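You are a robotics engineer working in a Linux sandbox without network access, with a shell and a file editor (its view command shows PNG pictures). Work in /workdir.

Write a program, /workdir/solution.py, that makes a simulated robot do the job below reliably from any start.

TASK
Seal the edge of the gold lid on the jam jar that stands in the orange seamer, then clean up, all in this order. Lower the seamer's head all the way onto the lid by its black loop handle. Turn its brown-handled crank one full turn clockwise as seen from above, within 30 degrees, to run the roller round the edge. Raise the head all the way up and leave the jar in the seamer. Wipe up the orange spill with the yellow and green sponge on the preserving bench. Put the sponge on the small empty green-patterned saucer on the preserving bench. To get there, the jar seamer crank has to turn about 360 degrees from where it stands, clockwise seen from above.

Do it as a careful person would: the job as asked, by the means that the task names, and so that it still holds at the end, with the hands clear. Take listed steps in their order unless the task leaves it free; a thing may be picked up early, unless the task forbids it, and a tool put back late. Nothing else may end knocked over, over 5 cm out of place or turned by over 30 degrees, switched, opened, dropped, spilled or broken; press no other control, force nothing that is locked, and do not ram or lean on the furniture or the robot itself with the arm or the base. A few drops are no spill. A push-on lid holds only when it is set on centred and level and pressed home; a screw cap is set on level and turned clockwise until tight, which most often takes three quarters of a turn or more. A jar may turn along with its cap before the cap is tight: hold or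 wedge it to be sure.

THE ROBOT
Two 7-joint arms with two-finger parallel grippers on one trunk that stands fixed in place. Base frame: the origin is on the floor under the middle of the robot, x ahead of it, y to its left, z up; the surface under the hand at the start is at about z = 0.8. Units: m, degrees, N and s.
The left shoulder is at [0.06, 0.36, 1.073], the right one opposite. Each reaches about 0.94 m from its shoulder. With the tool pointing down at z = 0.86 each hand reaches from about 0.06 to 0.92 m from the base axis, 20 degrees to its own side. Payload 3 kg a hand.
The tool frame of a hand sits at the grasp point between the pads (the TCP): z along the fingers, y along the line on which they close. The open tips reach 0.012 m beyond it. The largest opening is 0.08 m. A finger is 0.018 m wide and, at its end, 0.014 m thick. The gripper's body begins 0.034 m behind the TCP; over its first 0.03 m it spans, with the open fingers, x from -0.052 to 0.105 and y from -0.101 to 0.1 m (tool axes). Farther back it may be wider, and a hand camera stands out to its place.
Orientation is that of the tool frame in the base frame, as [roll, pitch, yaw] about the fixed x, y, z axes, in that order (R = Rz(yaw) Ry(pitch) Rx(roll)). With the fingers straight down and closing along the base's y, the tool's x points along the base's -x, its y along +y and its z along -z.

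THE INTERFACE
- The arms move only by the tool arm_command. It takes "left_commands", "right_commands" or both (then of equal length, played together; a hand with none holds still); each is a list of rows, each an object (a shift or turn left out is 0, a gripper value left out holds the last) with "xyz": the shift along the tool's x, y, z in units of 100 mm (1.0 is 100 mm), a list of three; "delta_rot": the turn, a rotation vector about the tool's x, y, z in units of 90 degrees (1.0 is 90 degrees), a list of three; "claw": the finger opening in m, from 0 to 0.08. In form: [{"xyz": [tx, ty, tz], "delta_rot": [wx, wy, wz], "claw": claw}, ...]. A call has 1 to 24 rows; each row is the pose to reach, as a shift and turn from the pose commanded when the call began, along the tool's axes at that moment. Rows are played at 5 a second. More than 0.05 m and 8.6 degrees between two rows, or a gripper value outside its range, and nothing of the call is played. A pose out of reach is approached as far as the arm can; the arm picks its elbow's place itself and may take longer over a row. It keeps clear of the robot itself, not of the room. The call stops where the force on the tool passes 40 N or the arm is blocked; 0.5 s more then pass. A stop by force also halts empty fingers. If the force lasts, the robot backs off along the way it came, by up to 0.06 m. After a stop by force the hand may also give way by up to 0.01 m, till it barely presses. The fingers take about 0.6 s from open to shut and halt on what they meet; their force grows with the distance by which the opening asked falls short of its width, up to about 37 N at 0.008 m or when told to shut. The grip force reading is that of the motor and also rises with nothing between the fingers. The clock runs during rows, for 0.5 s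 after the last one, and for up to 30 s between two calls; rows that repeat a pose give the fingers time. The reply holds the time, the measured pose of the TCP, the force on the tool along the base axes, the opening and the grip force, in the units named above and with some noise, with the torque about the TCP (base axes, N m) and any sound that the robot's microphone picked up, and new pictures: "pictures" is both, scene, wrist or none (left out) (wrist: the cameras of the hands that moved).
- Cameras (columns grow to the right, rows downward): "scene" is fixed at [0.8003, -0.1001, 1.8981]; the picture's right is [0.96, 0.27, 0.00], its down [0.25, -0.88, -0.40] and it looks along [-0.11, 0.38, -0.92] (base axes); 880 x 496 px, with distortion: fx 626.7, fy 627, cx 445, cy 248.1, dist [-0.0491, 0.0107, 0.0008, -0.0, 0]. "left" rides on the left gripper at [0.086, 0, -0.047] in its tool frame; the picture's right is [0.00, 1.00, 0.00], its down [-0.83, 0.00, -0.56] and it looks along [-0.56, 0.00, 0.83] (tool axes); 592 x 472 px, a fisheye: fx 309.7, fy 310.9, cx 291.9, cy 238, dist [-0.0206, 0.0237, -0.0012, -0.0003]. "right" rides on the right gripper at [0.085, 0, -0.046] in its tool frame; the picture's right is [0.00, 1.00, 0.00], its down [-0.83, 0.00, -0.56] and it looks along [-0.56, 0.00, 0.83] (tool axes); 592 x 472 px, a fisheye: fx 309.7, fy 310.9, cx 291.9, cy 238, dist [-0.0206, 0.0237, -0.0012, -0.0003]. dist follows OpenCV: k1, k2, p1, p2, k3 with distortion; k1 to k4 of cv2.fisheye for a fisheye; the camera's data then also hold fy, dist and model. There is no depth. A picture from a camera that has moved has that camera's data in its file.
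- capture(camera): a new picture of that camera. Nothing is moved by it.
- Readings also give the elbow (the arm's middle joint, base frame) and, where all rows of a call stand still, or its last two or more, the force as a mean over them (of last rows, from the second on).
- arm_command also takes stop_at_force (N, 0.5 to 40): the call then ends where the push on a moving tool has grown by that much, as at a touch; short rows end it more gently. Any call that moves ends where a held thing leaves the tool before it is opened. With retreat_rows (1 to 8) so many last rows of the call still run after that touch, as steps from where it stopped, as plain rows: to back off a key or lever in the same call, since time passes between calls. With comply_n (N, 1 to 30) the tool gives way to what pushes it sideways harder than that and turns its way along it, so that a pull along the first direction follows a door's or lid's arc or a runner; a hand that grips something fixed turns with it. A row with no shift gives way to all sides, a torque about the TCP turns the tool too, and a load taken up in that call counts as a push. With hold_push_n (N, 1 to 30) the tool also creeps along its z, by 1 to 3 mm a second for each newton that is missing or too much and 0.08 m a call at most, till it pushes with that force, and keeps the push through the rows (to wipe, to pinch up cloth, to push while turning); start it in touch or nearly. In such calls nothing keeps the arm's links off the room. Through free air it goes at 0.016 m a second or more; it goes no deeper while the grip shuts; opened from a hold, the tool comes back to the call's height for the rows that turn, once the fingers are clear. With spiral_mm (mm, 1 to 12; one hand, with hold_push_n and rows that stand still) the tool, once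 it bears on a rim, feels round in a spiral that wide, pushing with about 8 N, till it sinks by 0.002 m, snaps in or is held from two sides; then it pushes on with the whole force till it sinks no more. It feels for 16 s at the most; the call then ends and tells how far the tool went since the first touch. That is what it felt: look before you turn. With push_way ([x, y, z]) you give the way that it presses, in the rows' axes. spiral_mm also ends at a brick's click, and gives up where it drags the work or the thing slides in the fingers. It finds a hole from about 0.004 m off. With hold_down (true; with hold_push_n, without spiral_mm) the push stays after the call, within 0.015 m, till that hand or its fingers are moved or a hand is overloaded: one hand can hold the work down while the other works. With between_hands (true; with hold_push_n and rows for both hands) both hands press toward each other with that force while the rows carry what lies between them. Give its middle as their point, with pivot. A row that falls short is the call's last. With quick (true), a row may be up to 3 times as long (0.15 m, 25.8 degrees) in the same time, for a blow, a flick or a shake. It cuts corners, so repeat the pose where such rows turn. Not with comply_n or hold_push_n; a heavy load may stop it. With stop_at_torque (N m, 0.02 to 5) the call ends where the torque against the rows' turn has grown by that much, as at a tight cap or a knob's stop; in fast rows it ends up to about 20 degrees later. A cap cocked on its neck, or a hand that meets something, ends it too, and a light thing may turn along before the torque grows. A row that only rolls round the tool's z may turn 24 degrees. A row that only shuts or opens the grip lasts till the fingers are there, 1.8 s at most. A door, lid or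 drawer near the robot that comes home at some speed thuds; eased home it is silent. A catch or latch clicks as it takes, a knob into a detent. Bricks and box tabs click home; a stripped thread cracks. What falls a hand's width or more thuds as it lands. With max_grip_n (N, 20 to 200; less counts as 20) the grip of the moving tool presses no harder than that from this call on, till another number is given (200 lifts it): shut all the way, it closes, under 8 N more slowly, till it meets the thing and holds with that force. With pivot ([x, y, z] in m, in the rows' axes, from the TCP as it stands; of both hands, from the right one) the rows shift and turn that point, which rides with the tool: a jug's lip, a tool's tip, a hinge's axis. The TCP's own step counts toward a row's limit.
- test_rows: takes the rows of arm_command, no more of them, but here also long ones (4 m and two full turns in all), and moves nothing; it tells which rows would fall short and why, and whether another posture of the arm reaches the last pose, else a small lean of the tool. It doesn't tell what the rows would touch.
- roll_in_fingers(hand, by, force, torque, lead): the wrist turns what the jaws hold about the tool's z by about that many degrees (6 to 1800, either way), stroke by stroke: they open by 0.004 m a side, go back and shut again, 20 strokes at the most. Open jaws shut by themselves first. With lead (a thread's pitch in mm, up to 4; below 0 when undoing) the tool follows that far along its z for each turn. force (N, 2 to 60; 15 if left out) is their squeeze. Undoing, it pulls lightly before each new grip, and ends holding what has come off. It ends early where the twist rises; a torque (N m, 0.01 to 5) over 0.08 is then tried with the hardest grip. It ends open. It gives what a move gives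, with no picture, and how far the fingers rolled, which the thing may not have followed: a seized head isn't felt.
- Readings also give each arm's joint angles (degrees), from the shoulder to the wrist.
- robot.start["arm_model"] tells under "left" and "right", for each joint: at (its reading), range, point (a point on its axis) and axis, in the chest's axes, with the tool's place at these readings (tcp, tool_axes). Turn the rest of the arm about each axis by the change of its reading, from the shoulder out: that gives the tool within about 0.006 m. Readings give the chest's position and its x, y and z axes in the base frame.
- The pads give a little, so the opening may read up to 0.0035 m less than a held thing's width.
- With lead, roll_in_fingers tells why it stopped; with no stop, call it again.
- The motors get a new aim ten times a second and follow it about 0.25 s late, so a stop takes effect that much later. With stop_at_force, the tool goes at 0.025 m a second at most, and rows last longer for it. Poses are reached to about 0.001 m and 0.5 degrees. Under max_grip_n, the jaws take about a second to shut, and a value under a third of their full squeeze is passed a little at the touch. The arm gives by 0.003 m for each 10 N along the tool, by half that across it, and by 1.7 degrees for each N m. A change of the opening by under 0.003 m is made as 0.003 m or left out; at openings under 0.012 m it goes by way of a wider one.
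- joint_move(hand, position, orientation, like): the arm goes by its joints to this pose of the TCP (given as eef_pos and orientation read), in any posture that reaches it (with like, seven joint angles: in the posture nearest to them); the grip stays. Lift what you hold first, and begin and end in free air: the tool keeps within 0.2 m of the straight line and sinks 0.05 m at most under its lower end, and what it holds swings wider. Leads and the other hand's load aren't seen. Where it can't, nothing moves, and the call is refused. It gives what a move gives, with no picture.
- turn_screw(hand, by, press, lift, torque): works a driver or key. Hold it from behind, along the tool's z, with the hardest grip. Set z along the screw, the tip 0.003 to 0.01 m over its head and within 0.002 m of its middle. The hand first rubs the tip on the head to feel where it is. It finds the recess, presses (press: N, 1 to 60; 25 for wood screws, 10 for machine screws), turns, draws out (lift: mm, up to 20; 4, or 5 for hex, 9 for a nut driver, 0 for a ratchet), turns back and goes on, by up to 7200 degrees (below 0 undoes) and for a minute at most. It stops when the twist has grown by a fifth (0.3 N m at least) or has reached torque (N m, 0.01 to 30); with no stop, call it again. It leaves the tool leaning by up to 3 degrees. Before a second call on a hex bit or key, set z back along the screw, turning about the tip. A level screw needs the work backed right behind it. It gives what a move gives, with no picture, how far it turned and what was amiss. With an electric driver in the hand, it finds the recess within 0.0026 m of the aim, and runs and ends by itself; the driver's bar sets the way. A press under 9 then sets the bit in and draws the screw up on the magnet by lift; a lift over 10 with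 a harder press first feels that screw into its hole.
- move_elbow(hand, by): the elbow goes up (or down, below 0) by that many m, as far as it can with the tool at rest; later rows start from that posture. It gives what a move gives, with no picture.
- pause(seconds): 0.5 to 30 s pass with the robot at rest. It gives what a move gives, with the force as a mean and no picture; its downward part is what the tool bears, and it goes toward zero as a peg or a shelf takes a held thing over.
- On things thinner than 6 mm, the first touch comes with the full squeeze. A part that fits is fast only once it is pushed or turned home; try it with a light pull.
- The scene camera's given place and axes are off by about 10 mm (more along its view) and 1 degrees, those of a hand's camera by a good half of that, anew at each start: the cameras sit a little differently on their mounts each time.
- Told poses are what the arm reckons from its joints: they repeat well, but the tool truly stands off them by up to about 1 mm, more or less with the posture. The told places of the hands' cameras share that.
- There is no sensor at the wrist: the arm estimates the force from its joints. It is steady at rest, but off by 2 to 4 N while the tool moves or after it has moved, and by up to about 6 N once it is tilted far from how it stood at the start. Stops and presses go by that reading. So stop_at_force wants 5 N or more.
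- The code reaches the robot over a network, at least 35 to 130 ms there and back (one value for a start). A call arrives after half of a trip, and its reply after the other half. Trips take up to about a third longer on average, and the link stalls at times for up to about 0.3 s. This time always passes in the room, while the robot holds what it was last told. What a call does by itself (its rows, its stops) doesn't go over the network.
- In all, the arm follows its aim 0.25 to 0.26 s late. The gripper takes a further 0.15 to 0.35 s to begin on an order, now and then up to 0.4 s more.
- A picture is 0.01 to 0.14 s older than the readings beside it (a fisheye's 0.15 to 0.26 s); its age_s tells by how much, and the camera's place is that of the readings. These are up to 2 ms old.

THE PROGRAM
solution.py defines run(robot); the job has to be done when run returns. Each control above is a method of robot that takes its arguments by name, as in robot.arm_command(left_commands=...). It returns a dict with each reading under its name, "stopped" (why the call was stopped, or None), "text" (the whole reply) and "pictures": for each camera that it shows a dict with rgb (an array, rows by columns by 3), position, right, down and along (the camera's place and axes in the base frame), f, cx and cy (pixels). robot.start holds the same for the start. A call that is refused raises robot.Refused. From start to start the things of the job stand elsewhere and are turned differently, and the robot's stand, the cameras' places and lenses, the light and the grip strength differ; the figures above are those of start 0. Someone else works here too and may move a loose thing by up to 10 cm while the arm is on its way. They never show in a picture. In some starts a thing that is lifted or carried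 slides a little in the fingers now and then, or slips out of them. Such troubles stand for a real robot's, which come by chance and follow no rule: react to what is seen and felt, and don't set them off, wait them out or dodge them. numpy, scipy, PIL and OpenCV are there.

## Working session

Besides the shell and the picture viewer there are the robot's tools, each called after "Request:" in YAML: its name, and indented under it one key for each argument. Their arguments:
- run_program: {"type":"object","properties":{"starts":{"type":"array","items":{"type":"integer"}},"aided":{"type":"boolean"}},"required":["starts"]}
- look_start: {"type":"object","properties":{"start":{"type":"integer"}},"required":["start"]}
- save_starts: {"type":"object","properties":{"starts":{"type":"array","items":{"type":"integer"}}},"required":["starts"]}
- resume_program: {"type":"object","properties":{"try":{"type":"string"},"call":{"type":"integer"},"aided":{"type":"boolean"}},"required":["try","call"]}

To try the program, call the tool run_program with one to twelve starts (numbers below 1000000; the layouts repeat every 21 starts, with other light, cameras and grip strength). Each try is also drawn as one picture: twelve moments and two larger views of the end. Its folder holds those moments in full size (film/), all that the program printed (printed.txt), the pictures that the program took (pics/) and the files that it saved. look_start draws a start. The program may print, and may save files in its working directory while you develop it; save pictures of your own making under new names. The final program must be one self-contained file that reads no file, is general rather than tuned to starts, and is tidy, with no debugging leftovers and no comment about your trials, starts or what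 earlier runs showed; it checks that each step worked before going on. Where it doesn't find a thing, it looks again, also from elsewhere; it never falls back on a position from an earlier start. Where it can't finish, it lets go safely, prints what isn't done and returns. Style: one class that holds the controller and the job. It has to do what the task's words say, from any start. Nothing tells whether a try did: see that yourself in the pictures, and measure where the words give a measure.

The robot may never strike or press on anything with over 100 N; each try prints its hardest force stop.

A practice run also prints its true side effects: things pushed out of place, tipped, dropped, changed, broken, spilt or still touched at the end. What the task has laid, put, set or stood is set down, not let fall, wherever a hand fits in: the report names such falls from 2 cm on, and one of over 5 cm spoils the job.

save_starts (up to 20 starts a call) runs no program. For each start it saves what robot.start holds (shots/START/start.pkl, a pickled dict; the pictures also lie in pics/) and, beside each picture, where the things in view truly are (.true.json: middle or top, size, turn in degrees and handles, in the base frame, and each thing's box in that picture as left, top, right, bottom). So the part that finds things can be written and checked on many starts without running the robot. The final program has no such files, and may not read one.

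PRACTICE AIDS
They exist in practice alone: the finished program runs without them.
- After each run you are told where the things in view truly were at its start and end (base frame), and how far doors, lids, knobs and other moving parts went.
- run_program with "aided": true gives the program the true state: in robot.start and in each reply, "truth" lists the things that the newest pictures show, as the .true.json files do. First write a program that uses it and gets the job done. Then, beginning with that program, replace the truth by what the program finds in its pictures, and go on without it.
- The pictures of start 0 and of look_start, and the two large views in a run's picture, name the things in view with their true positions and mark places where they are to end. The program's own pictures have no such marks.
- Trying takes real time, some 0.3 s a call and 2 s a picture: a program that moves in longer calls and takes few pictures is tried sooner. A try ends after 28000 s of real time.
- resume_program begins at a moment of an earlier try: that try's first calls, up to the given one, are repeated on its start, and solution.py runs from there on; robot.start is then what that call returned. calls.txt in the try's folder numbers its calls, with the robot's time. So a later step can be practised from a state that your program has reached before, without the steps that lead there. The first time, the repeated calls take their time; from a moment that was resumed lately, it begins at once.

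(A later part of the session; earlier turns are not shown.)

View /workdir/runs/013_start2/film.png

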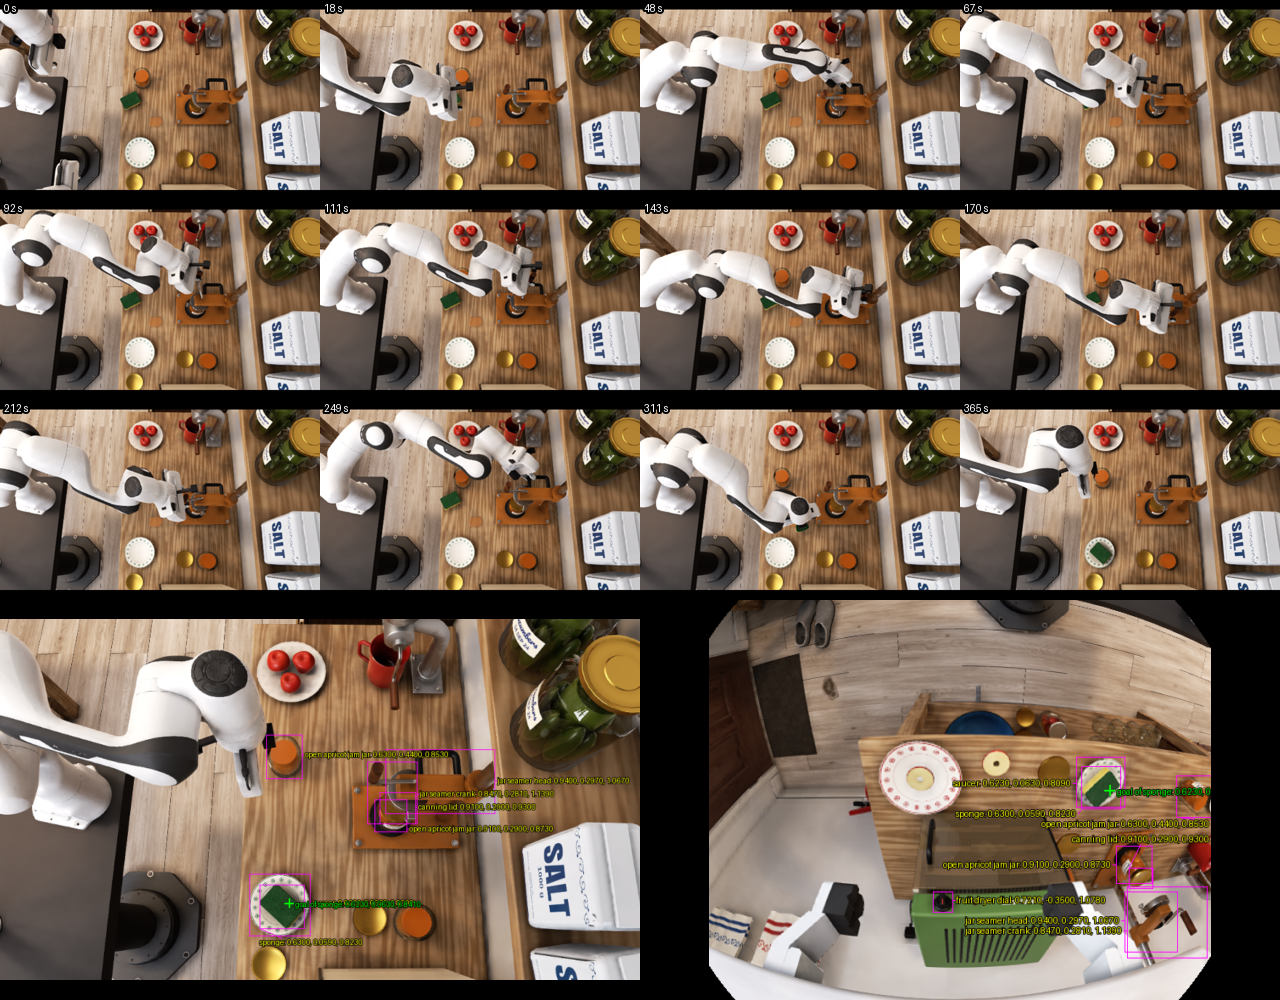

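```bash
cd /workdir && cut -c1-190 runs/013_start2/printed.txt | sed -n '1,75p'
```

```text
1 park_right_arm<find_seamer t 2.5 p [0.3751, 0.3674, 1.2923] F [-2.1, -1.4, 0.1] w 0.0799 q [4, -41, -3, 123, -2, 98, 1] [0.04, 0.0] 
   = spot_seamer ([0.918, 0.284, 0. ])
2 move<look_from<find_seamer t 6.2 p [0.6479, 0.2536, 1.0501] F [0.7, -3.0, 0.4] w 0.0799 q [10, 10, 0, 110, 0, 61, -10] [0.04, 0.0] 
4 PIC w01 look<look_from<find_seamer
5 move<look_from<find_seamer t 10.9 p [0.6377, 0.3442, 1.0996] F [0.0, -3.0, 1.3] w 0.0799 q [2, 4, 0, 109, 0, 67, -89] [0.04, 0.0] 
7 PIC w02 look<look_from<find_seamer
8 move<look_from<find_seamer t 16.4 p [0.638, 0.2637, 1.1198] F [-1.1, -1.9, 0.2] w 0.0799 q [8, -7, 2, 130, -15, 29, -154] [0.04, 0.0] 
10 PIC w03 look<look_from<find_seamer
11 move<look_from<look_from_front<find_seamer t 19.7 p [0.7183, 0.3341, 1.1704] F [-0.9, -2.4, -0.2] w 0.0799 q [10, 1, -5, 127, 22, -3, -201] [0.04, 0.0] 
13 PIC w04 look<look_from<look_from_front<find_seamer
   = calibrate (([-0.001 , -0.0014, 0.0156, -0.0028, 0.0102, 0.0053]), np.int64(2282))
   = fit_plate (([ 0.9082, 0.2915, -0.0222]), (0.3328700661659241))
   = fit_head ((0.23700000000000007), (0.75060785))
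14 move<look_from<see_crank<find_seamer t 28.8 p [0.7074, 0.2509, 1.1501] F [-0.7, -3.0, 0.3] w 0.0799 q [17, 1, -10, 121, -60, 13, -111] [0.04, 0.0] 
16 PIC w05 look<look_from<see_crank<find_seamer
   = fit_knob ((-1.0), (0.8768679))
17 move<slide_head<lower_head t 33.7 p [0.7379, 0.4315, 1.1503] F [-2.4, -3.2, -0.6] w 0.0449 q [-6, 6, 4, 116, 68, 11, -175] [0.04, 0.0] 
18 move<face_loop<slide_head<lower_head t 35.5 p [0.8588, 0.414, 1.0785] F [-2.2, -3.3, -0.7] w 0.0449 q [-13, 31, 7, 88, 82, 36, -195] [0.04, 0.0] 
20 PIC w06 look<face_loop<slide_head<lower_head
   = fit_head ((0.23600000000000007), (0.42476827))
21 move<slide_head<lower_head t 38.4 p [0.9069, 0.3802, 1.0501] F [-3.0, -2.8, -0.3] w 0.0449 q [-8, 42, 5, 75, 81, 34, -191] [0.04, 0.0] 
22 feel<slide_head<lower_head t 40.5 p [0.9329, 0.3622, 1.035] F [-1.8, -2.4, -0.3] w 0.0449 q [-6, 49, 5, 66, 78, 33, -188] [0.04, 0.0] 
23 grip<slide_head<lower_head t 42.1 p [0.933, 0.3613, 1.0363] F [-3.0, -4.3, 2.7] w 0.0197 q [-6, 49, 5, 66, 79, 33, -189] [0.0427, 0.0] 
24 feel<push_head_down<slide_head<lower_head t 46.0 p [0.933, 0.3611, 0.9746] F [-2.7, -2.5, 2.4] w 0.019 q [-8, 54, 9, 66, 83, 31, -198] [0.1042, 0.0] ['stopped in row 9 (left hand): the fo
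25 grip<slide_head<lower_head t 47.6 p [0.9331, 0.3625, 0.974] F [-2.8, -3.9, 0.5] w 0.0449 q [-8, 54, 8, 65, 82, 31, -195] [0.1042, 0.0] 
26 move<slide_head<lower_head t 49.5 p [0.8888, 0.3947, 0.9992] F [-1.0, -3.1, -0.6] w 0.0449 q [-13, 43, 10, 80, 86, 33, -201] [0.1042, 0.0] 
27 move<face_loop<slide_head<lower_head t 50.7 p [0.8589, 0.4157, 1.0164] F [-2.1, -2.5, 0.7] w 0.0449 q [-16, 36, 10, 88, 87, 35, -204] [0.1042, 0.0] 
29 PIC w07 look<face_loop<slide_head<lower_head
   = fit_head ((0.17300000000000001), (0.43325457))
30 move<slide_head<lower_head t 54.2 p [0.7182, 0.4423, 1.1494] F [-1.7, -2.9, 0.4] w 0.0449 q [-8, 2, 4, 120, 59, 13, -168] [0.1042, 0.0] 
31 move<wind<g<turn_crank t 57.9 p [0.7752, 0.2914, 1.1206] F [-0.3, -2.3, 1.5] w 0.05 q [10, 13, -5, 112, -11, 11, -165] [0.1042, 0.0] 
32 feel<wind<g<turn_crank t 61.3 p [0.8236, 0.2908, 1.0703] F [-1.1, -3.8, 0.2] w 0.05 q [8, 24, -4, 103, -11, 9, -165] [0.1042, 0.0] 
33 move<wind<g<turn_crank t 62.8 p [0.8235, 0.2912, 1.0705] F [-1.4, -4.1, 0.7] w 0.05 q [24, 26, -22, 102, -16, 12, -148] [0.1042, 0.0] 
34 grip<wind<g<turn_crank t 65.0 p [0.8235, 0.2913, 1.0705] F [-0.5, -3.7, 0.8] w 0.0218 q [24, 26, -22, 102, -16, 12, -148] [0.1042, 0.7] 
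35 wind<g<turn_crank t 67.0 p [0.8282, 0.3161, 1.0707] F [-2.7, -12.8, -0.2] w 0.0218 q [-14, 26, 19, 102, 2, 10, -194] [0.1042, 17.6] 
36 grip<wind<g<turn_crank t 69.1 p [0.8283, 0.316, 1.0707] F [-1.5, -3.2, -0.4] w 0.05 q [-14, 26, 19, 102, 2, 10, -194] [0.1042, 17.7] 
37 move<wind<g<turn_crank t 70.9 p [0.8273, 0.3169, 1.0707] F [-1.7, -2.1, 0.1] w 0.05 q [20, 26, -20, 102, -16, 10, -150] [0.1042, 17.7] 
38 grip<wind<g<turn_crank t 73.1 p [0.8274, 0.3171, 1.0707] F [-2.2, -1.7, 0.3] w 0.0218 q [20, 26, -20, 102, -16, 10, -150] [0.1042, 18.6] 
39 wind<g<turn_crank t 75.2 p [0.8405, 0.3415, 1.0708] F [-10.2, -9.2, -0.8] w 0.0218 q [-19, 29, 23, 100, 0, 10, -196] [0.1042, 36.7] 
40 grip<wind<g<turn_crank t 77.2 p [0.8405, 0.3415, 1.0708] F [-1.9, -3.1, -0.7] w 0.05 q [-19, 28, 23, 100, 0, 10, -196] [0.1042, 36.8] 
41 move<wind<g<turn_crank t 79.0 p [0.84, 0.3426, 1.0709] F [-1.0, -3.0, 0.7] w 0.05 q [17, 28, -18, 100, -14, 7, -152] [0.1042, 36.8] 
42 grip<wind<g<turn_crank t 81.2 p [0.8408, 0.3414, 1.071] F [2.2, -5.9, 0.8] w 0.0218 q [17, 28, -18, 100, -14, 7, -152] [0.1042, 37.3] 
43 wind<g<turn_crank t 83.5 p [0.8615, 0.3612, 1.0712] F [-11.8, -9.3, 1.3] w 0.0218 q [-23, 33, 26, 95, -3, 10, -195] [0.1042, 56.3] 
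44 grip<wind<g<turn_crank t 86.0 p [0.8616, 0.3612, 1.0711] F [-2.6, -4.1, -0.1] w 0.05 q [-23, 33, 26, 95, -4, 10, -195] [0.1042, 56.3] 
45 move<wind<g<turn_crank t 87.9 p [0.8612, 0.363, 1.0706] F [-2.0, -2.9, 0.0] w 0.05 q [14, 31, -18, 96, -13, 4, -154] [0.1042, 56.3] 
46 grip<wind<g<turn_crank t 90.2 p [0.8617, 0.3607, 1.0703] F [-1.7, -4.9, 0.0] w 0.0218 q [14, 31, -18, 96, -13, 5, -155] [0.1042, 56.4] 
47 wind<g<turn_crank t 92.2 p [0.888, 0.3725, 1.0709] F [-12.0, -6.7, -0.6] w 0.0218 q [-24, 39, 28, 88, -8, 9, -194] [0.1042, 75.6] 
48 grip<wind<g<turn_crank t 94.2 p [0.888, 0.3725, 1.0709] F [-2.4, -2.5, -1.1] w 0.05 q [-24, 39, 28, 88, -8, 9, -194] [0.1042, 75.6] 
49 move<wind<g<turn_crank t 96.0 p [0.888, 0.3752, 1.0704] F [-1.9, -3.2, -0.3] w 0.05 q [12, 36, -18, 90, -12, 2, -155] [0.1042, 75.6] 
50 grip<wind<g<turn_crank t 98.5 p [0.8881, 0.3726, 1.0703] F [-0.2, -6.4, -1.3] w 0.0218 q [12, 36, -17, 90, -12, 3, -155] [0.1042, 75.6] 
51 wind<g<turn_crank t 100.6 p [0.9181, 0.3748, 1.0708] F [-12.6, -5.9, -1.0] w 0.0218 q [-24, 46, 30, 79, -12, 8, -193] [0.1042, 95.5] 
52 grip<wind<g<turn_crank t 103.1 p [0.9182, 0.3749, 1.0708] F [-3.5, -2.8, -1.1] w 0.05 q [-24, 45, 30, 80, -12, 8, -193] [0.1042, 95.5] 
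53 move<wind<g<turn_crank t 104.9 p [0.9185, 0.3766, 1.0704] F [-1.8, -2.2, 1.0] w 0.05 q [10, 43, -17, 81, -12, 1, -154] [0.1042, 95.5] 
54 grip<wind<g<turn_crank t 107.1 p [0.9186, 0.3751, 1.0702] F [-1.4, -5.1, 0.8] w 0.0218 q [11, 43, -17, 81, -12, 1, -154] [0.1042, 95.4] 
55 wind<g<turn_crank t 109.1 p [0.9467, 0.367, 1.0705] F [-11.6, -2.6, -0.2] w 0.0218 q [-21, 52, 30, 70, -16, 8, -191] [0.1042, 114.8] 
56 grip<wind<g<turn_crank t 111.2 p [0.9467, 0.367, 1.0705] F [-1.8, -2.7, -1.2] w 0.05 q [-21, 52, 30, 70, -16, 8, -190] [0.1042, 114.9] 
57 move<wind<g<turn_crank t 113.2 p [0.9469, 0.3678, 1.0706] F [-2.2, -3.6, 0.9] w 0.05 q [10, 49, -18, 71, -14, 2, -150] [0.1042, 114.9] 
58 grip<wind<g<turn_crank t 115.6 p [0.9469, 0.3676, 1.0704] F [-2.1, -3.8, 1.1] w 0.0218 q [10, 49, -18, 71, -14, 2, -150] [0.1042, 114.8] 
59 wind<g<turn_crank t 117.6 p [0.9706, 0.3507, 1.0707] F [-11.3, 1.4, -0.1] w 0.0218 q [-17, 59, 29, 59, -18, 8, -189] [0.1042, 134.2] 
60 grip<wind<g<turn_crank t 119.7 p [0.9706, 0.3507, 1.0708] F [-2.3, -2.3, -0.2] w 0.05 q [-17, 59, 29, 60, -18, 8, -189] [0.1042, 134.3] 
61 move<wind<g<turn_crank t 121.5 p [0.9702, 0.3506, 1.0702] F [-2.3, -3.3, 0.3] w 0.05 q [10, 56, -18, 61, -17, 4, -145] [0.1042, 134.3] 
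62 grip<wind<g<turn_crank t 123.8 p [0.9701, 0.3511, 1.0699] F [-1.1, -3.1, 1.3] w 0.0218 q [10, 56, -18, 61, -17, 4, -145] [0.1042, 134.3] 
63 wind<g<turn_crank t 126.0 p [0.9868, 0.3282, 1.0702] F [-7.3, 6.2, -1.3] w 0.0218 q [-12, 64, 28, 50, -19, 9, -188] [0.1042, 153.4] 
64 grip<wind<g<turn_crank t 128.5 p [0.9869, 0.328, 1.0703] F [-2.9, -0.6, -1.3] w 0.05 q [-13, 64, 29, 50, -19, 9, -189] [0.1042, 153.5] 
65 move<wind<g<turn_crank t 130.3 p [0.9853, 0.3283, 1.0709] F [-1.6, -3.5, -0.1] w 0.05 q [9, 61, -18, 51, -20, 8, -141] [0.1042, 153.5] 
66 grip<wind<g<turn_crank t 132.5 p [0.9854, 0.3283, 1.0708] F [-1.4, -3.9, -0.1] w 0.0218 q [9, 61, -18, 51, -20, 8, -141] [0.1042, 153.3] 
67 wind<g<turn_crank t 134.6 p [0.9937, 0.3025, 1.0706] F [-2.8, 5.1, 1.3] w 0.0218 q [-8, 68, 26, 43, -19, 10, -186] [0.1042, 171.7] 
68 grip<wind<g<turn_crank t 136.6 p [0.9936, 0.3026, 1.0707] F [-3.1, -2.3, 0.5] w 0.05 q [-8, 68, 26, 43, -19, 10, -186] [0.1042, 171.7] 
69 move<wind<g<turn_crank t 138.6 p [0.9928, 0.3025, 1.07] F [-2.4, -3.9, -0.7] w 0.05 q [9, 65, -16, 43, -23, 12, -139] [0.1042, 171.7] 
70 grip<wind<g<turn_crank t 141.0 p [0.993, 0.3034, 1.0697] F [-1.7, -3.2, -1.1] w 0.0218 q [9, 65, -16, 43, -23, 12, -139] [0.1042, 170.9] 
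71 wind<g<turn_crank t 143.1 p [0.9923, 0.2756, 1.07] F [8.6, 4.4, -1.1] w 0.0218 q [-5, 68, 23, 43, -20, 9, -183] [0.1042, 189.9] 
72 grip<wind<g<turn_crank t 145.3 p [0.9922, 0.2754, 1.0704] F [-3.0, -1.9, -1.1] w 0.05 q [-5, 68, 23, 42, -20, 9, -183] [0.1042, 189.9] 
73 move<wind<g<turn_crank t 147.1 p [0.9919, 0.276, 1.0706] F [-1.1, -2.9, 0.3] w 0.05 q [11, 66, -16, 40, -24, 15, -137] [0.1042, 189.9] 
74 grip<wind<g<turn_crank t 149.4 p [0.9919, 0.2761, 1.0706] F [-1.5, -2.3, 0.2] w 0.0218 q [11, 66, -16, 40, -24, 15, -137] [0.1042, 189.3] 
75 wind<g<turn_crank t 151.4 p [0.9826, 0.2508, 1.0708] F [10.5, 3.8, -0.1] w 0.0218 q [-4, 64, 20, 49, -23, 6, -176] [0.1042, 207.9] 
```

```bash
cd /workdir && grep -v 'wind<g' runs/013_start2/printed.txt | cut -c1-170 | sed -n '32,125p'; cat > summ.py <<'EOF'
import sys,re,glob
for d in sys.argv[1:]:
    print('=====',d)
    out=[]
    for l in open(d+'/printed.txt'):
        l=l.rstrip()
        if re.match(r'\s+= ',l):
            l=l.replace('namespace','').replace('size=([0.09 , 0.06 , 0.032]), ','')
            l=re.sub(r'(\d\.\d{3})\d+',r'\1',l)
            out.append(l.strip()[:130])
        elif re.match(r'\d+ ',l):
            m=re.match(r'(\d+) PIC (w\d+)',l)
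            if m: out.append('[%s %s]'%m.groups())
            elif 'stopped' in l and 'as much as was asked' not in l: out.append('\n!!'+l[:300]+'\n')
        else: out.append('\n'+l)
    print(' '.join(out))
EOF
```

```text
111 move<look_from<look_from_front<turn_crank t 222.9 p [0.7084, 0.3429, 1.1699] F [-0.3, -4.3, -0.3] w 0.05 q [-36, -1, 42, 128, 32, -2, -210] [0.1042, 358.7] 
113 PIC w08 look<look_from<look_from_front<turn_crank
   = fit_head ((0.17300000000000001), (0.7349682))
114 move<look_from<see_crank<turn_crank t 226.4 p [0.7084, 0.2527, 1.1492] F [-1.0, -2.2, -0.4] w 0.05 q [-45, 2, 52, 120, -63, 15, -110] [0.1042, 358.7] 
116 PIC w09 look<look_from<see_crank<turn_crank
   = fit_knob ((-2.0), (0.85688984))
117 move<slide_head<raise_head t 231.2 p [0.7382, 0.4328, 1.1499] F [-1.3, -3.8, -0.6] w 0.0449 q [-79, 20, 76, 123, -6, 0, -118] [0.1042, 358.7] 
118 move<face_loop<slide_head<raise_head t 233.4 p [0.8597, 0.4153, 1.0139] F [-1.9, -2.1, -2.1] w 0.0449 q [-59, 70, 71, 94, -20, 8, -143] [0.1042, 358.7] 
120 PIC w10 look<face_loop<slide_head<raise_head
   = fit_head ((0.17200000000000001), (0.4007223))
121 move<slide_head<raise_head t 236.3 p [0.9072, 0.3814, 0.9857] F [-3.2, -2.6, -0.5] w 0.0449 q [-48, 75, 68, 80, -20, 10, -144] [0.1042, 358.7] 
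122 feel<slide_head<raise_head t 238.4 p [0.9334, 0.3634, 0.971] F [-3.2, -2.5, 0.2] w 0.0449 q [-41, 79, 67, 71, -20, 12, -145] [0.1042, 358.7] 
123 grip<slide_head<raise_head t 240.2 p [0.9344, 0.3621, 0.9751] F [0.3, -4.8, 6.4] w 0.0204 q [-41, 79, 68, 71, -20, 12, -146] [0.1041, 358.7] 
124 pull_head_up<slide_head<raise_head t 245.0 p [0.9342, 0.3621, 1.0662] F [2.2, -4.8, -22.4] w 0.0207 q [-42, 69, 67, 71, -16, 17, -140] [0.0134, 358.7] 
125 pull_head_up<slide_head<raise_head t 246.0 p [0.9343, 0.3622, 1.0679] F [3.0, -5.0, -22.9] w 0.0207 q [-42, 69, 67, 71, -16, 17, -140] [0.0117, 358.7] 
126 pull_head_up<slide_head<raise_head t 247.1 p [0.9343, 0.3621, 1.0697] F [4.0, -4.9, -23.8] w 0.0207 q [-42, 69, 67, 71, -16, 17, -140] [0.0098, 358.7] 
127 pull_head_up<slide_head<raise_head t 248.1 p [0.934, 0.362, 1.0718] F [3.0, -5.1, -24.7] w 0.0207 q [-41, 69, 67, 71, -16, 17, -140] [0.0078, 358.7] 
128 pull_head_up<slide_head<raise_head t 249.1 p [0.9341, 0.3623, 1.0736] F [2.1, -5.5, -24.5] w 0.0207 q [-41, 69, 67, 71, -16, 18, -140] [0.006, 358.7] 
129 pull_head_up<slide_head<raise_head t 250.2 p [0.9341, 0.3621, 1.0753] F [2.7, -4.7, -24.1] w 0.0207 q [-41, 68, 67, 71, -16, 18, -140] [0.0042, 358.7] 
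130 pull_head_up<slide_head<raise_head t 251.2 p [0.9342, 0.3623, 1.0774] F [2.6, -4.4, -24.4] w 0.0207 q [-41, 68, 67, 71, -16, 18, -140] [0.0022, 358.7] 
131 pull_head_up<slide_head<raise_head t 252.2 p [0.9344, 0.3623, 1.0799] F [1.7, -5.4, -26.5] w 0.0207 q [-41, 68, 67, 71, -16, 18, -140] [-0.0, 358.7] 
132 pull_head_up<slide_head<raise_head t 253.2 p [0.9344, 0.3623, 1.0799] F [1.4, -5.1, -28.2] w 0.0207 q [-41, 68, 67, 71, -16, 18, -140] [-0.0, 358.7] 
133 pull_head_up<slide_head<raise_head t 254.3 p [0.9343, 0.3623, 1.0799] F [3.7, -5.8, -14.8] w 0.0207 q [-42, 68, 67, 71, -16, 18, -140] [-0.0, 358.7] 
134 grip<slide_head<raise_head t 256.4 p [0.934, 0.3618, 1.0804] F [-2.2, -1.8, -0.8] w 0.0452 q [-41, 68, 67, 71, -16, 18, -140] [0.0, 358.7] 
135 move<slide_head<raise_head t 258.0 p [0.8901, 0.3938, 1.1048] F [-0.6, -3.0, 0.2] w 0.0452 q [-53, 63, 71, 85, -16, 15, -138] [0.0, 358.7] 
136 move<face_loop<slide_head<raise_head t 259.2 p [0.8589, 0.4155, 1.1214] F [-1.8, -3.9, 0.7] w 0.0452 q [-61, 60, 75, 92, -16, 15, -138] [0.0, 358.7] 
138 PIC w11 look<face_loop<slide_head<raise_head
   = fit_head ((0.27700000000000014), (0.45274633))
139 move<slide_head<raise_head t 262.3 p [0.7186, 0.4419, 1.1485] F [-2.6, -3.7, 0.2] w 0.0452 q [-90, 21, 84, 125, -12, 3, -114] [0.0, 358.7] 
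140 move<face_bench t 265.4 p [0.6289, 0.4528, 1.1195] F [0.1, -0.6, 1.8] w 0.0799 q [-81, 11, 76, 107, -12, 70, -91] [0.0, 358.7] 
141 face_bench t 268.3 p [0.6285, 0.4513, 1.1204] F [0.4, -1.9, 0.4] w 0.0799 q [-15, 3, 6, 107, 0, 70, -99] [0.0, 358.7] 
142 move<sweep<survey t 269.6 p [0.6384, 0.4113, 1.1196] F [-1.6, -0.3, 1.3] w 0.0799 q [-13, 4, 8, 106, -1, 70, -95] [0.0, 358.7] 
144 PIC w12 look<survey
   = find_sponge namespace(pose=([ 0.5674, 0.3289, 28.7349]), size=([0.09 , 0.06 , 0.032]), fit=(0.9389799635701275))
   = find_saucer ([0.6216, 0.0648])
145 move<sweep<survey t 274.7 p [0.6478, 0.2515, 1.0694] F [-0.3, -0.6, 1.3] w 0.0799 q [4, 9, 7, 107, -1, 64, -34] [0.0, 358.7] 
147 PIC w13 look<survey
   = find_sponge namespace(pose=([ 0.5693, 0.3281, 28.0107]), size=([0.09 , 0.06 , 0.032]), fit=(0.9566984523995623))
   = find_saucer ([0.6216, 0.0641])
148 move<sweep<survey t 280.0 p [0.5876, 0.3316, 1.1601] F [1.4, -1.4, 1.0] w 0.0799 q [0, -6, 2, 112, 0, 74, 13] [0.0, 358.7] 
150 PIC w14 look<survey
   = find_sponge namespace(pose=([ 0.567 , 0.3288, 28.3787]), size=([0.09 , 0.06 , 0.032]), fit=(0.94140625))
   = find_saucer ([0.6213, 0.0639])
   = find_spill [(30.4, [0.7, 0.219]), (2.4, [0.855, 0.229]), (1.8, [0.82, 0.266]), (1.8, [0.964, 0.204])]
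   = find_spill [(30.6, [0.7, 0.219]), (2.5, [0.82, 0.268]), (1.0, [0.82, 0.222]), (0.6, [0.82, 0.365])]
151 move<sweep<glide<pick_sponge t 286.4 p [0.5879, 0.3313, 0.9602] F [-0.3, -2.4, 1.7] w 0.0799 q [1, 5, 2, 130, 0, 45, 13] [0.0, 358.7] 
152 move<sweep<glide<pick_sponge t 288.0 p [0.5607, 0.3229, 0.9605] F [-0.3, -2.6, 0.4] w 0.0799 q [2, 1, 2, 135, 0, 44, 32] [0.0, 358.7] 
154 PIC w15 look<sponge_stayed<pick_sponge
   = find_sponge namespace(pose=([ 0.5674, 0.3291, 28.3786]), size=([0.09 , 0.06 , 0.032]), fit=(0.9357381598032415))
155 move<sweep<pick_sponge t 290.4 p [0.5597, 0.3251, 0.9604] F [0.1, -3.0, 0.8] w 0.0799 q [2, 1, 2, 135, 0, 44, 32] [0.0, 358.7] 
156 feel<pick_sponge t 294.3 p [0.5592, 0.3248, 0.8769] F [-0.2, -2.0, 1.4] w 0.0799 q [2, 11, 2, 138, -1, 31, 33] [0.0, 358.7] 
158 PIC w16 look<sponge_stayed<pick_sponge
   = find_sponge namespace(pose=([ 0.5676, 0.33 , 28.5842]), size=([0.09 , 0.06 , 0.032]), fit=(0.9493944516808469))
159 feel<pick_sponge t 298.4 p [0.5597, 0.3244, 0.8226] F [-0.3, -2.3, 1.7] w 0.0799 q [2, 19, 2, 137, -2, 24, 33] [0.0, 358.7] 
160 grip<pick_sponge t 302.1 p [0.5592, 0.3249, 0.8224] F [0.4, -2.2, 3.7] w 0.0272 q [2, 19, 2, 137, -2, 24, 33] [0.0, 358.7] 
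161 move<sweep<pick_sponge t 303.3 p [0.5595, 0.3247, 0.8579] F [-0.5, -2.8, 1.2] w 0.0245 q [2, 14, 2, 138, -1, 29, 33] [0.0, 358.7] 
   = plan_wipe ((107.59014375384564), [([0.7209, 0.2208]), ([0.6481, 0.1977]), ([0.7209, 0.2208]), ([0.7179, 0.2303]), ([0.6451, 0.2073]), ([0.7179, 0.2303])])
162 move<sweep<glide<wipe t 305.3 p [0.638, 0.2114, 0.857] F [-1.3, -1.8, 1.8] w 0.0245 q [11, 26, 4, 117, -3, 37, 44] [0.0, 358.7] 
163 move<sweep<glide<wipe t 309.9 p [0.6383, 0.2111, 0.857] F [-0.9, -1.7, 1.9] w 0.0245 q [-7, 28, 21, 117, -16, 38, -47] [0.0, 358.7] 
164 move<sweep<glide<wipe t 311.4 p [0.7208, 0.2207, 0.8572] F [-1.1, -1.6, 0.9] w 0.0245 q [-5, 39, 19, 97, -17, 47, -51] [0.0, 358.7] 
165 feel<wipe t 313.9 p [0.7215, 0.2204, 0.8216] F [0.3, -1.7, 1.5] w 0.0245 q [-4, 43, 18, 96, -18, 44, -50] [0.0, 358.7] ['stopped in row 5 (left hand): the force on th
166 wipe t 316.1 p [0.6493, 0.1985, 0.8195] F [3.8, -0.8, 6.9] w 0.0245 q [-4, 34, 19, 113, -18, 36, -45] [0.0, 358.7] 
167 wipe t 318.4 p [0.7197, 0.2203, 0.8195] F [-3.3, -4.1, 5.9] w 0.0248 q [-4, 43, 18, 97, -18, 43, -50] [0.0, 358.7] 
168 wipe t 319.4 p [0.718, 0.2281, 0.8192] F [0.7, -7.0, 4.8] w 0.0248 q [-5, 42, 18, 98, -18, 42, -51] [0.0, 358.7] 
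169 wipe t 321.6 p [0.6461, 0.2082, 0.819] F [4.1, -1.1, 7.7] w 0.0245 q [-4, 33, 19, 114, -18, 35, -46] [0.0, 358.7] 
170 wipe t 323.9 p [0.7167, 0.2294, 0.819] F [-4.1, -3.3, 7.9] w 0.0248 q [-5, 42, 18, 98, -18, 43, -51] [0.0, 358.7] 
171 move<sweep<wipe t 325.1 p [0.7169, 0.2306, 0.8556] F [-0.6, -4.3, 0.3] w 0.0245 q [-6, 38, 19, 99, -16, 46, -52] [0.0, 358.7] 
172 move<sweep<wipe t 326.1 p [0.7186, 0.2307, 0.8573] F [-0.6, -3.5, 0.7] w 0.0245 q [-6, 38, 19, 98, -16, 46, -51] [0.0, 358.7] 
173 move<sweep<glide<wipe t 327.4 p [0.7179, 0.2301, 0.8973] F [-1.0, -1.7, 0.6] w 0.0245 q [-6, 34, 20, 98, -15, 50, -52] [0.0, 358.7] 
174 move<sweep<glide<wipe t 328.6 p [0.7153, 0.172, 0.8977] F [-1.0, -1.5, 1.1] w 0.0245 q [-1, 36, 20, 95, -15, 51, -47] [0.0, 358.7] 
176 PIC w17 look<wipe
   = find_spill []
177 move<sweep<glide<put_on_saucer t 331.2 p [0.7154, 0.1717, 0.8623] F [1.1, -2.3, 4.0] w 0.0245 q [-1, 40, 19, 95, -17, 48, -46] [0.0, 358.7] 
178 move<sweep<glide<put_on_saucer t 332.3 p [0.7154, 0.1716, 0.8626] F [1.1, -2.4, 3.9] w 0.0245 q [-1, 39, 19, 95, -17, 48, -46] [0.0, 358.7] 
179 move<sweep<glide<put_on_saucer t 334.3 p [0.7157, 0.1721, 0.8625] F [0.6, -3.4, 0.4] w 0.0245 q [4, 39, 14, 96, -12, 47, -20] [0.0, 358.7] 
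180 move<sweep<glide<put_on_saucer t 336.1 p [0.6223, 0.0645, 0.8626] F [-0.4, -0.3, 0.7] w 0.0245 q [12, 32, 16, 108, -12, 42, -7] [0.0, 358.7] 
181 move<sweep<put_on_saucer t 337.3 p [0.6224, 0.0641, 0.8924] F [-0.5, -2.4, 0.2] w 0.0245 q [12, 29, 17, 108, -11, 45, -8] [0.0, 358.7] 
183 PIC w18 look<put_on_saucer
   = find_saucer ([0.623 , 0.0637])
184 move<sweep<put_on_saucer t 340.0 p [0.6234, 0.0635, 0.8576] F [-1.3, -0.8, 2.4] w 0.0245 q [13, 32, 16, 108, -13, 42, -7] [0.0, 358.7] 
185 feel<put_on_saucer t 342.3 p [0.6246, 0.0636, 0.8257] F [-0.8, -1.7, 3.5] w 0.0245 q [14, 36, 15, 107, -14, 39, -6] [0.0, 358.7] ['stopped in row 4 (left hand): the f
186 feel<release_sponge t 343.5 p [0.6242, 0.0637, 0.8246] F [-1.4, -1.7, 2.7] w 0.0245 q [14, 36, 15, 107, -14, 38, -6] [0.0, 358.7] ['stopped in row 1 (left hand): the 
187 grip<release_sponge t 345.5 p [0.6237, 0.0637, 0.8234] F [-1.3, -2.4, 0.5] w 0.0748 q [14, 36, 15, 107, -14, 38, -6] [0.0, 358.7] 
188 move<sweep<release_sponge t 347.3 p [0.6239, 0.0636, 0.9594] F [-0.3, -1.8, -0.3] w 0.0748 q [11, 23, 18, 106, -9, 52, -9] [0.0, 358.7] 
189 move<sweep<glide<survey t 349.7 p [0.6373, 0.2619, 0.9587] F [-0.2, -3.1, 1.1] w 0.0799 q [-3, 14, 13, 118, -4, 48, -33] [0.0, 358.7] 
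190 move<sweep<survey t 352.4 p [0.6364, 0.4121, 1.1181] F [-1.6, -2.9, 1.2] w 0.0799 q [-15, 4, 10, 107, 0, 69, -94] [0.0, 358.7] 
191 move<sweep<survey t 353.4 p [0.6381, 0.4109, 1.1201] F [-0.8, -1.2, 0.5] w 0.0799 q [-15, 4, 10, 106, 0, 70, -95] [0.0, 358.7] 
193 PIC w19 look<survey
   = find_sponge namespace(pose=([ 0.626 , 0.0468, 135.5909]), size=([0.09 , 0.06 , 0.032]), fit=(0.9109153206069506))
   = find_saucer None
194 move<sweep<survey t 358.4 p [0.6481, 0.251, 1.0691] F [-0.2, -1.6, 1.4] w 0.0799 q [-4, 9, 15, 107, -3, 64, -33] [0.0, 358.7] 
196 PIC w20 look<survey
   = find_sponge namespace(pose=([ 0.6281, 0.0531, 136.7457]), size=([0.09 , 0.06 , 0.032]), fit=(0.9397266412726866))
   = find_saucer ([0.6206, 0.0647])
```

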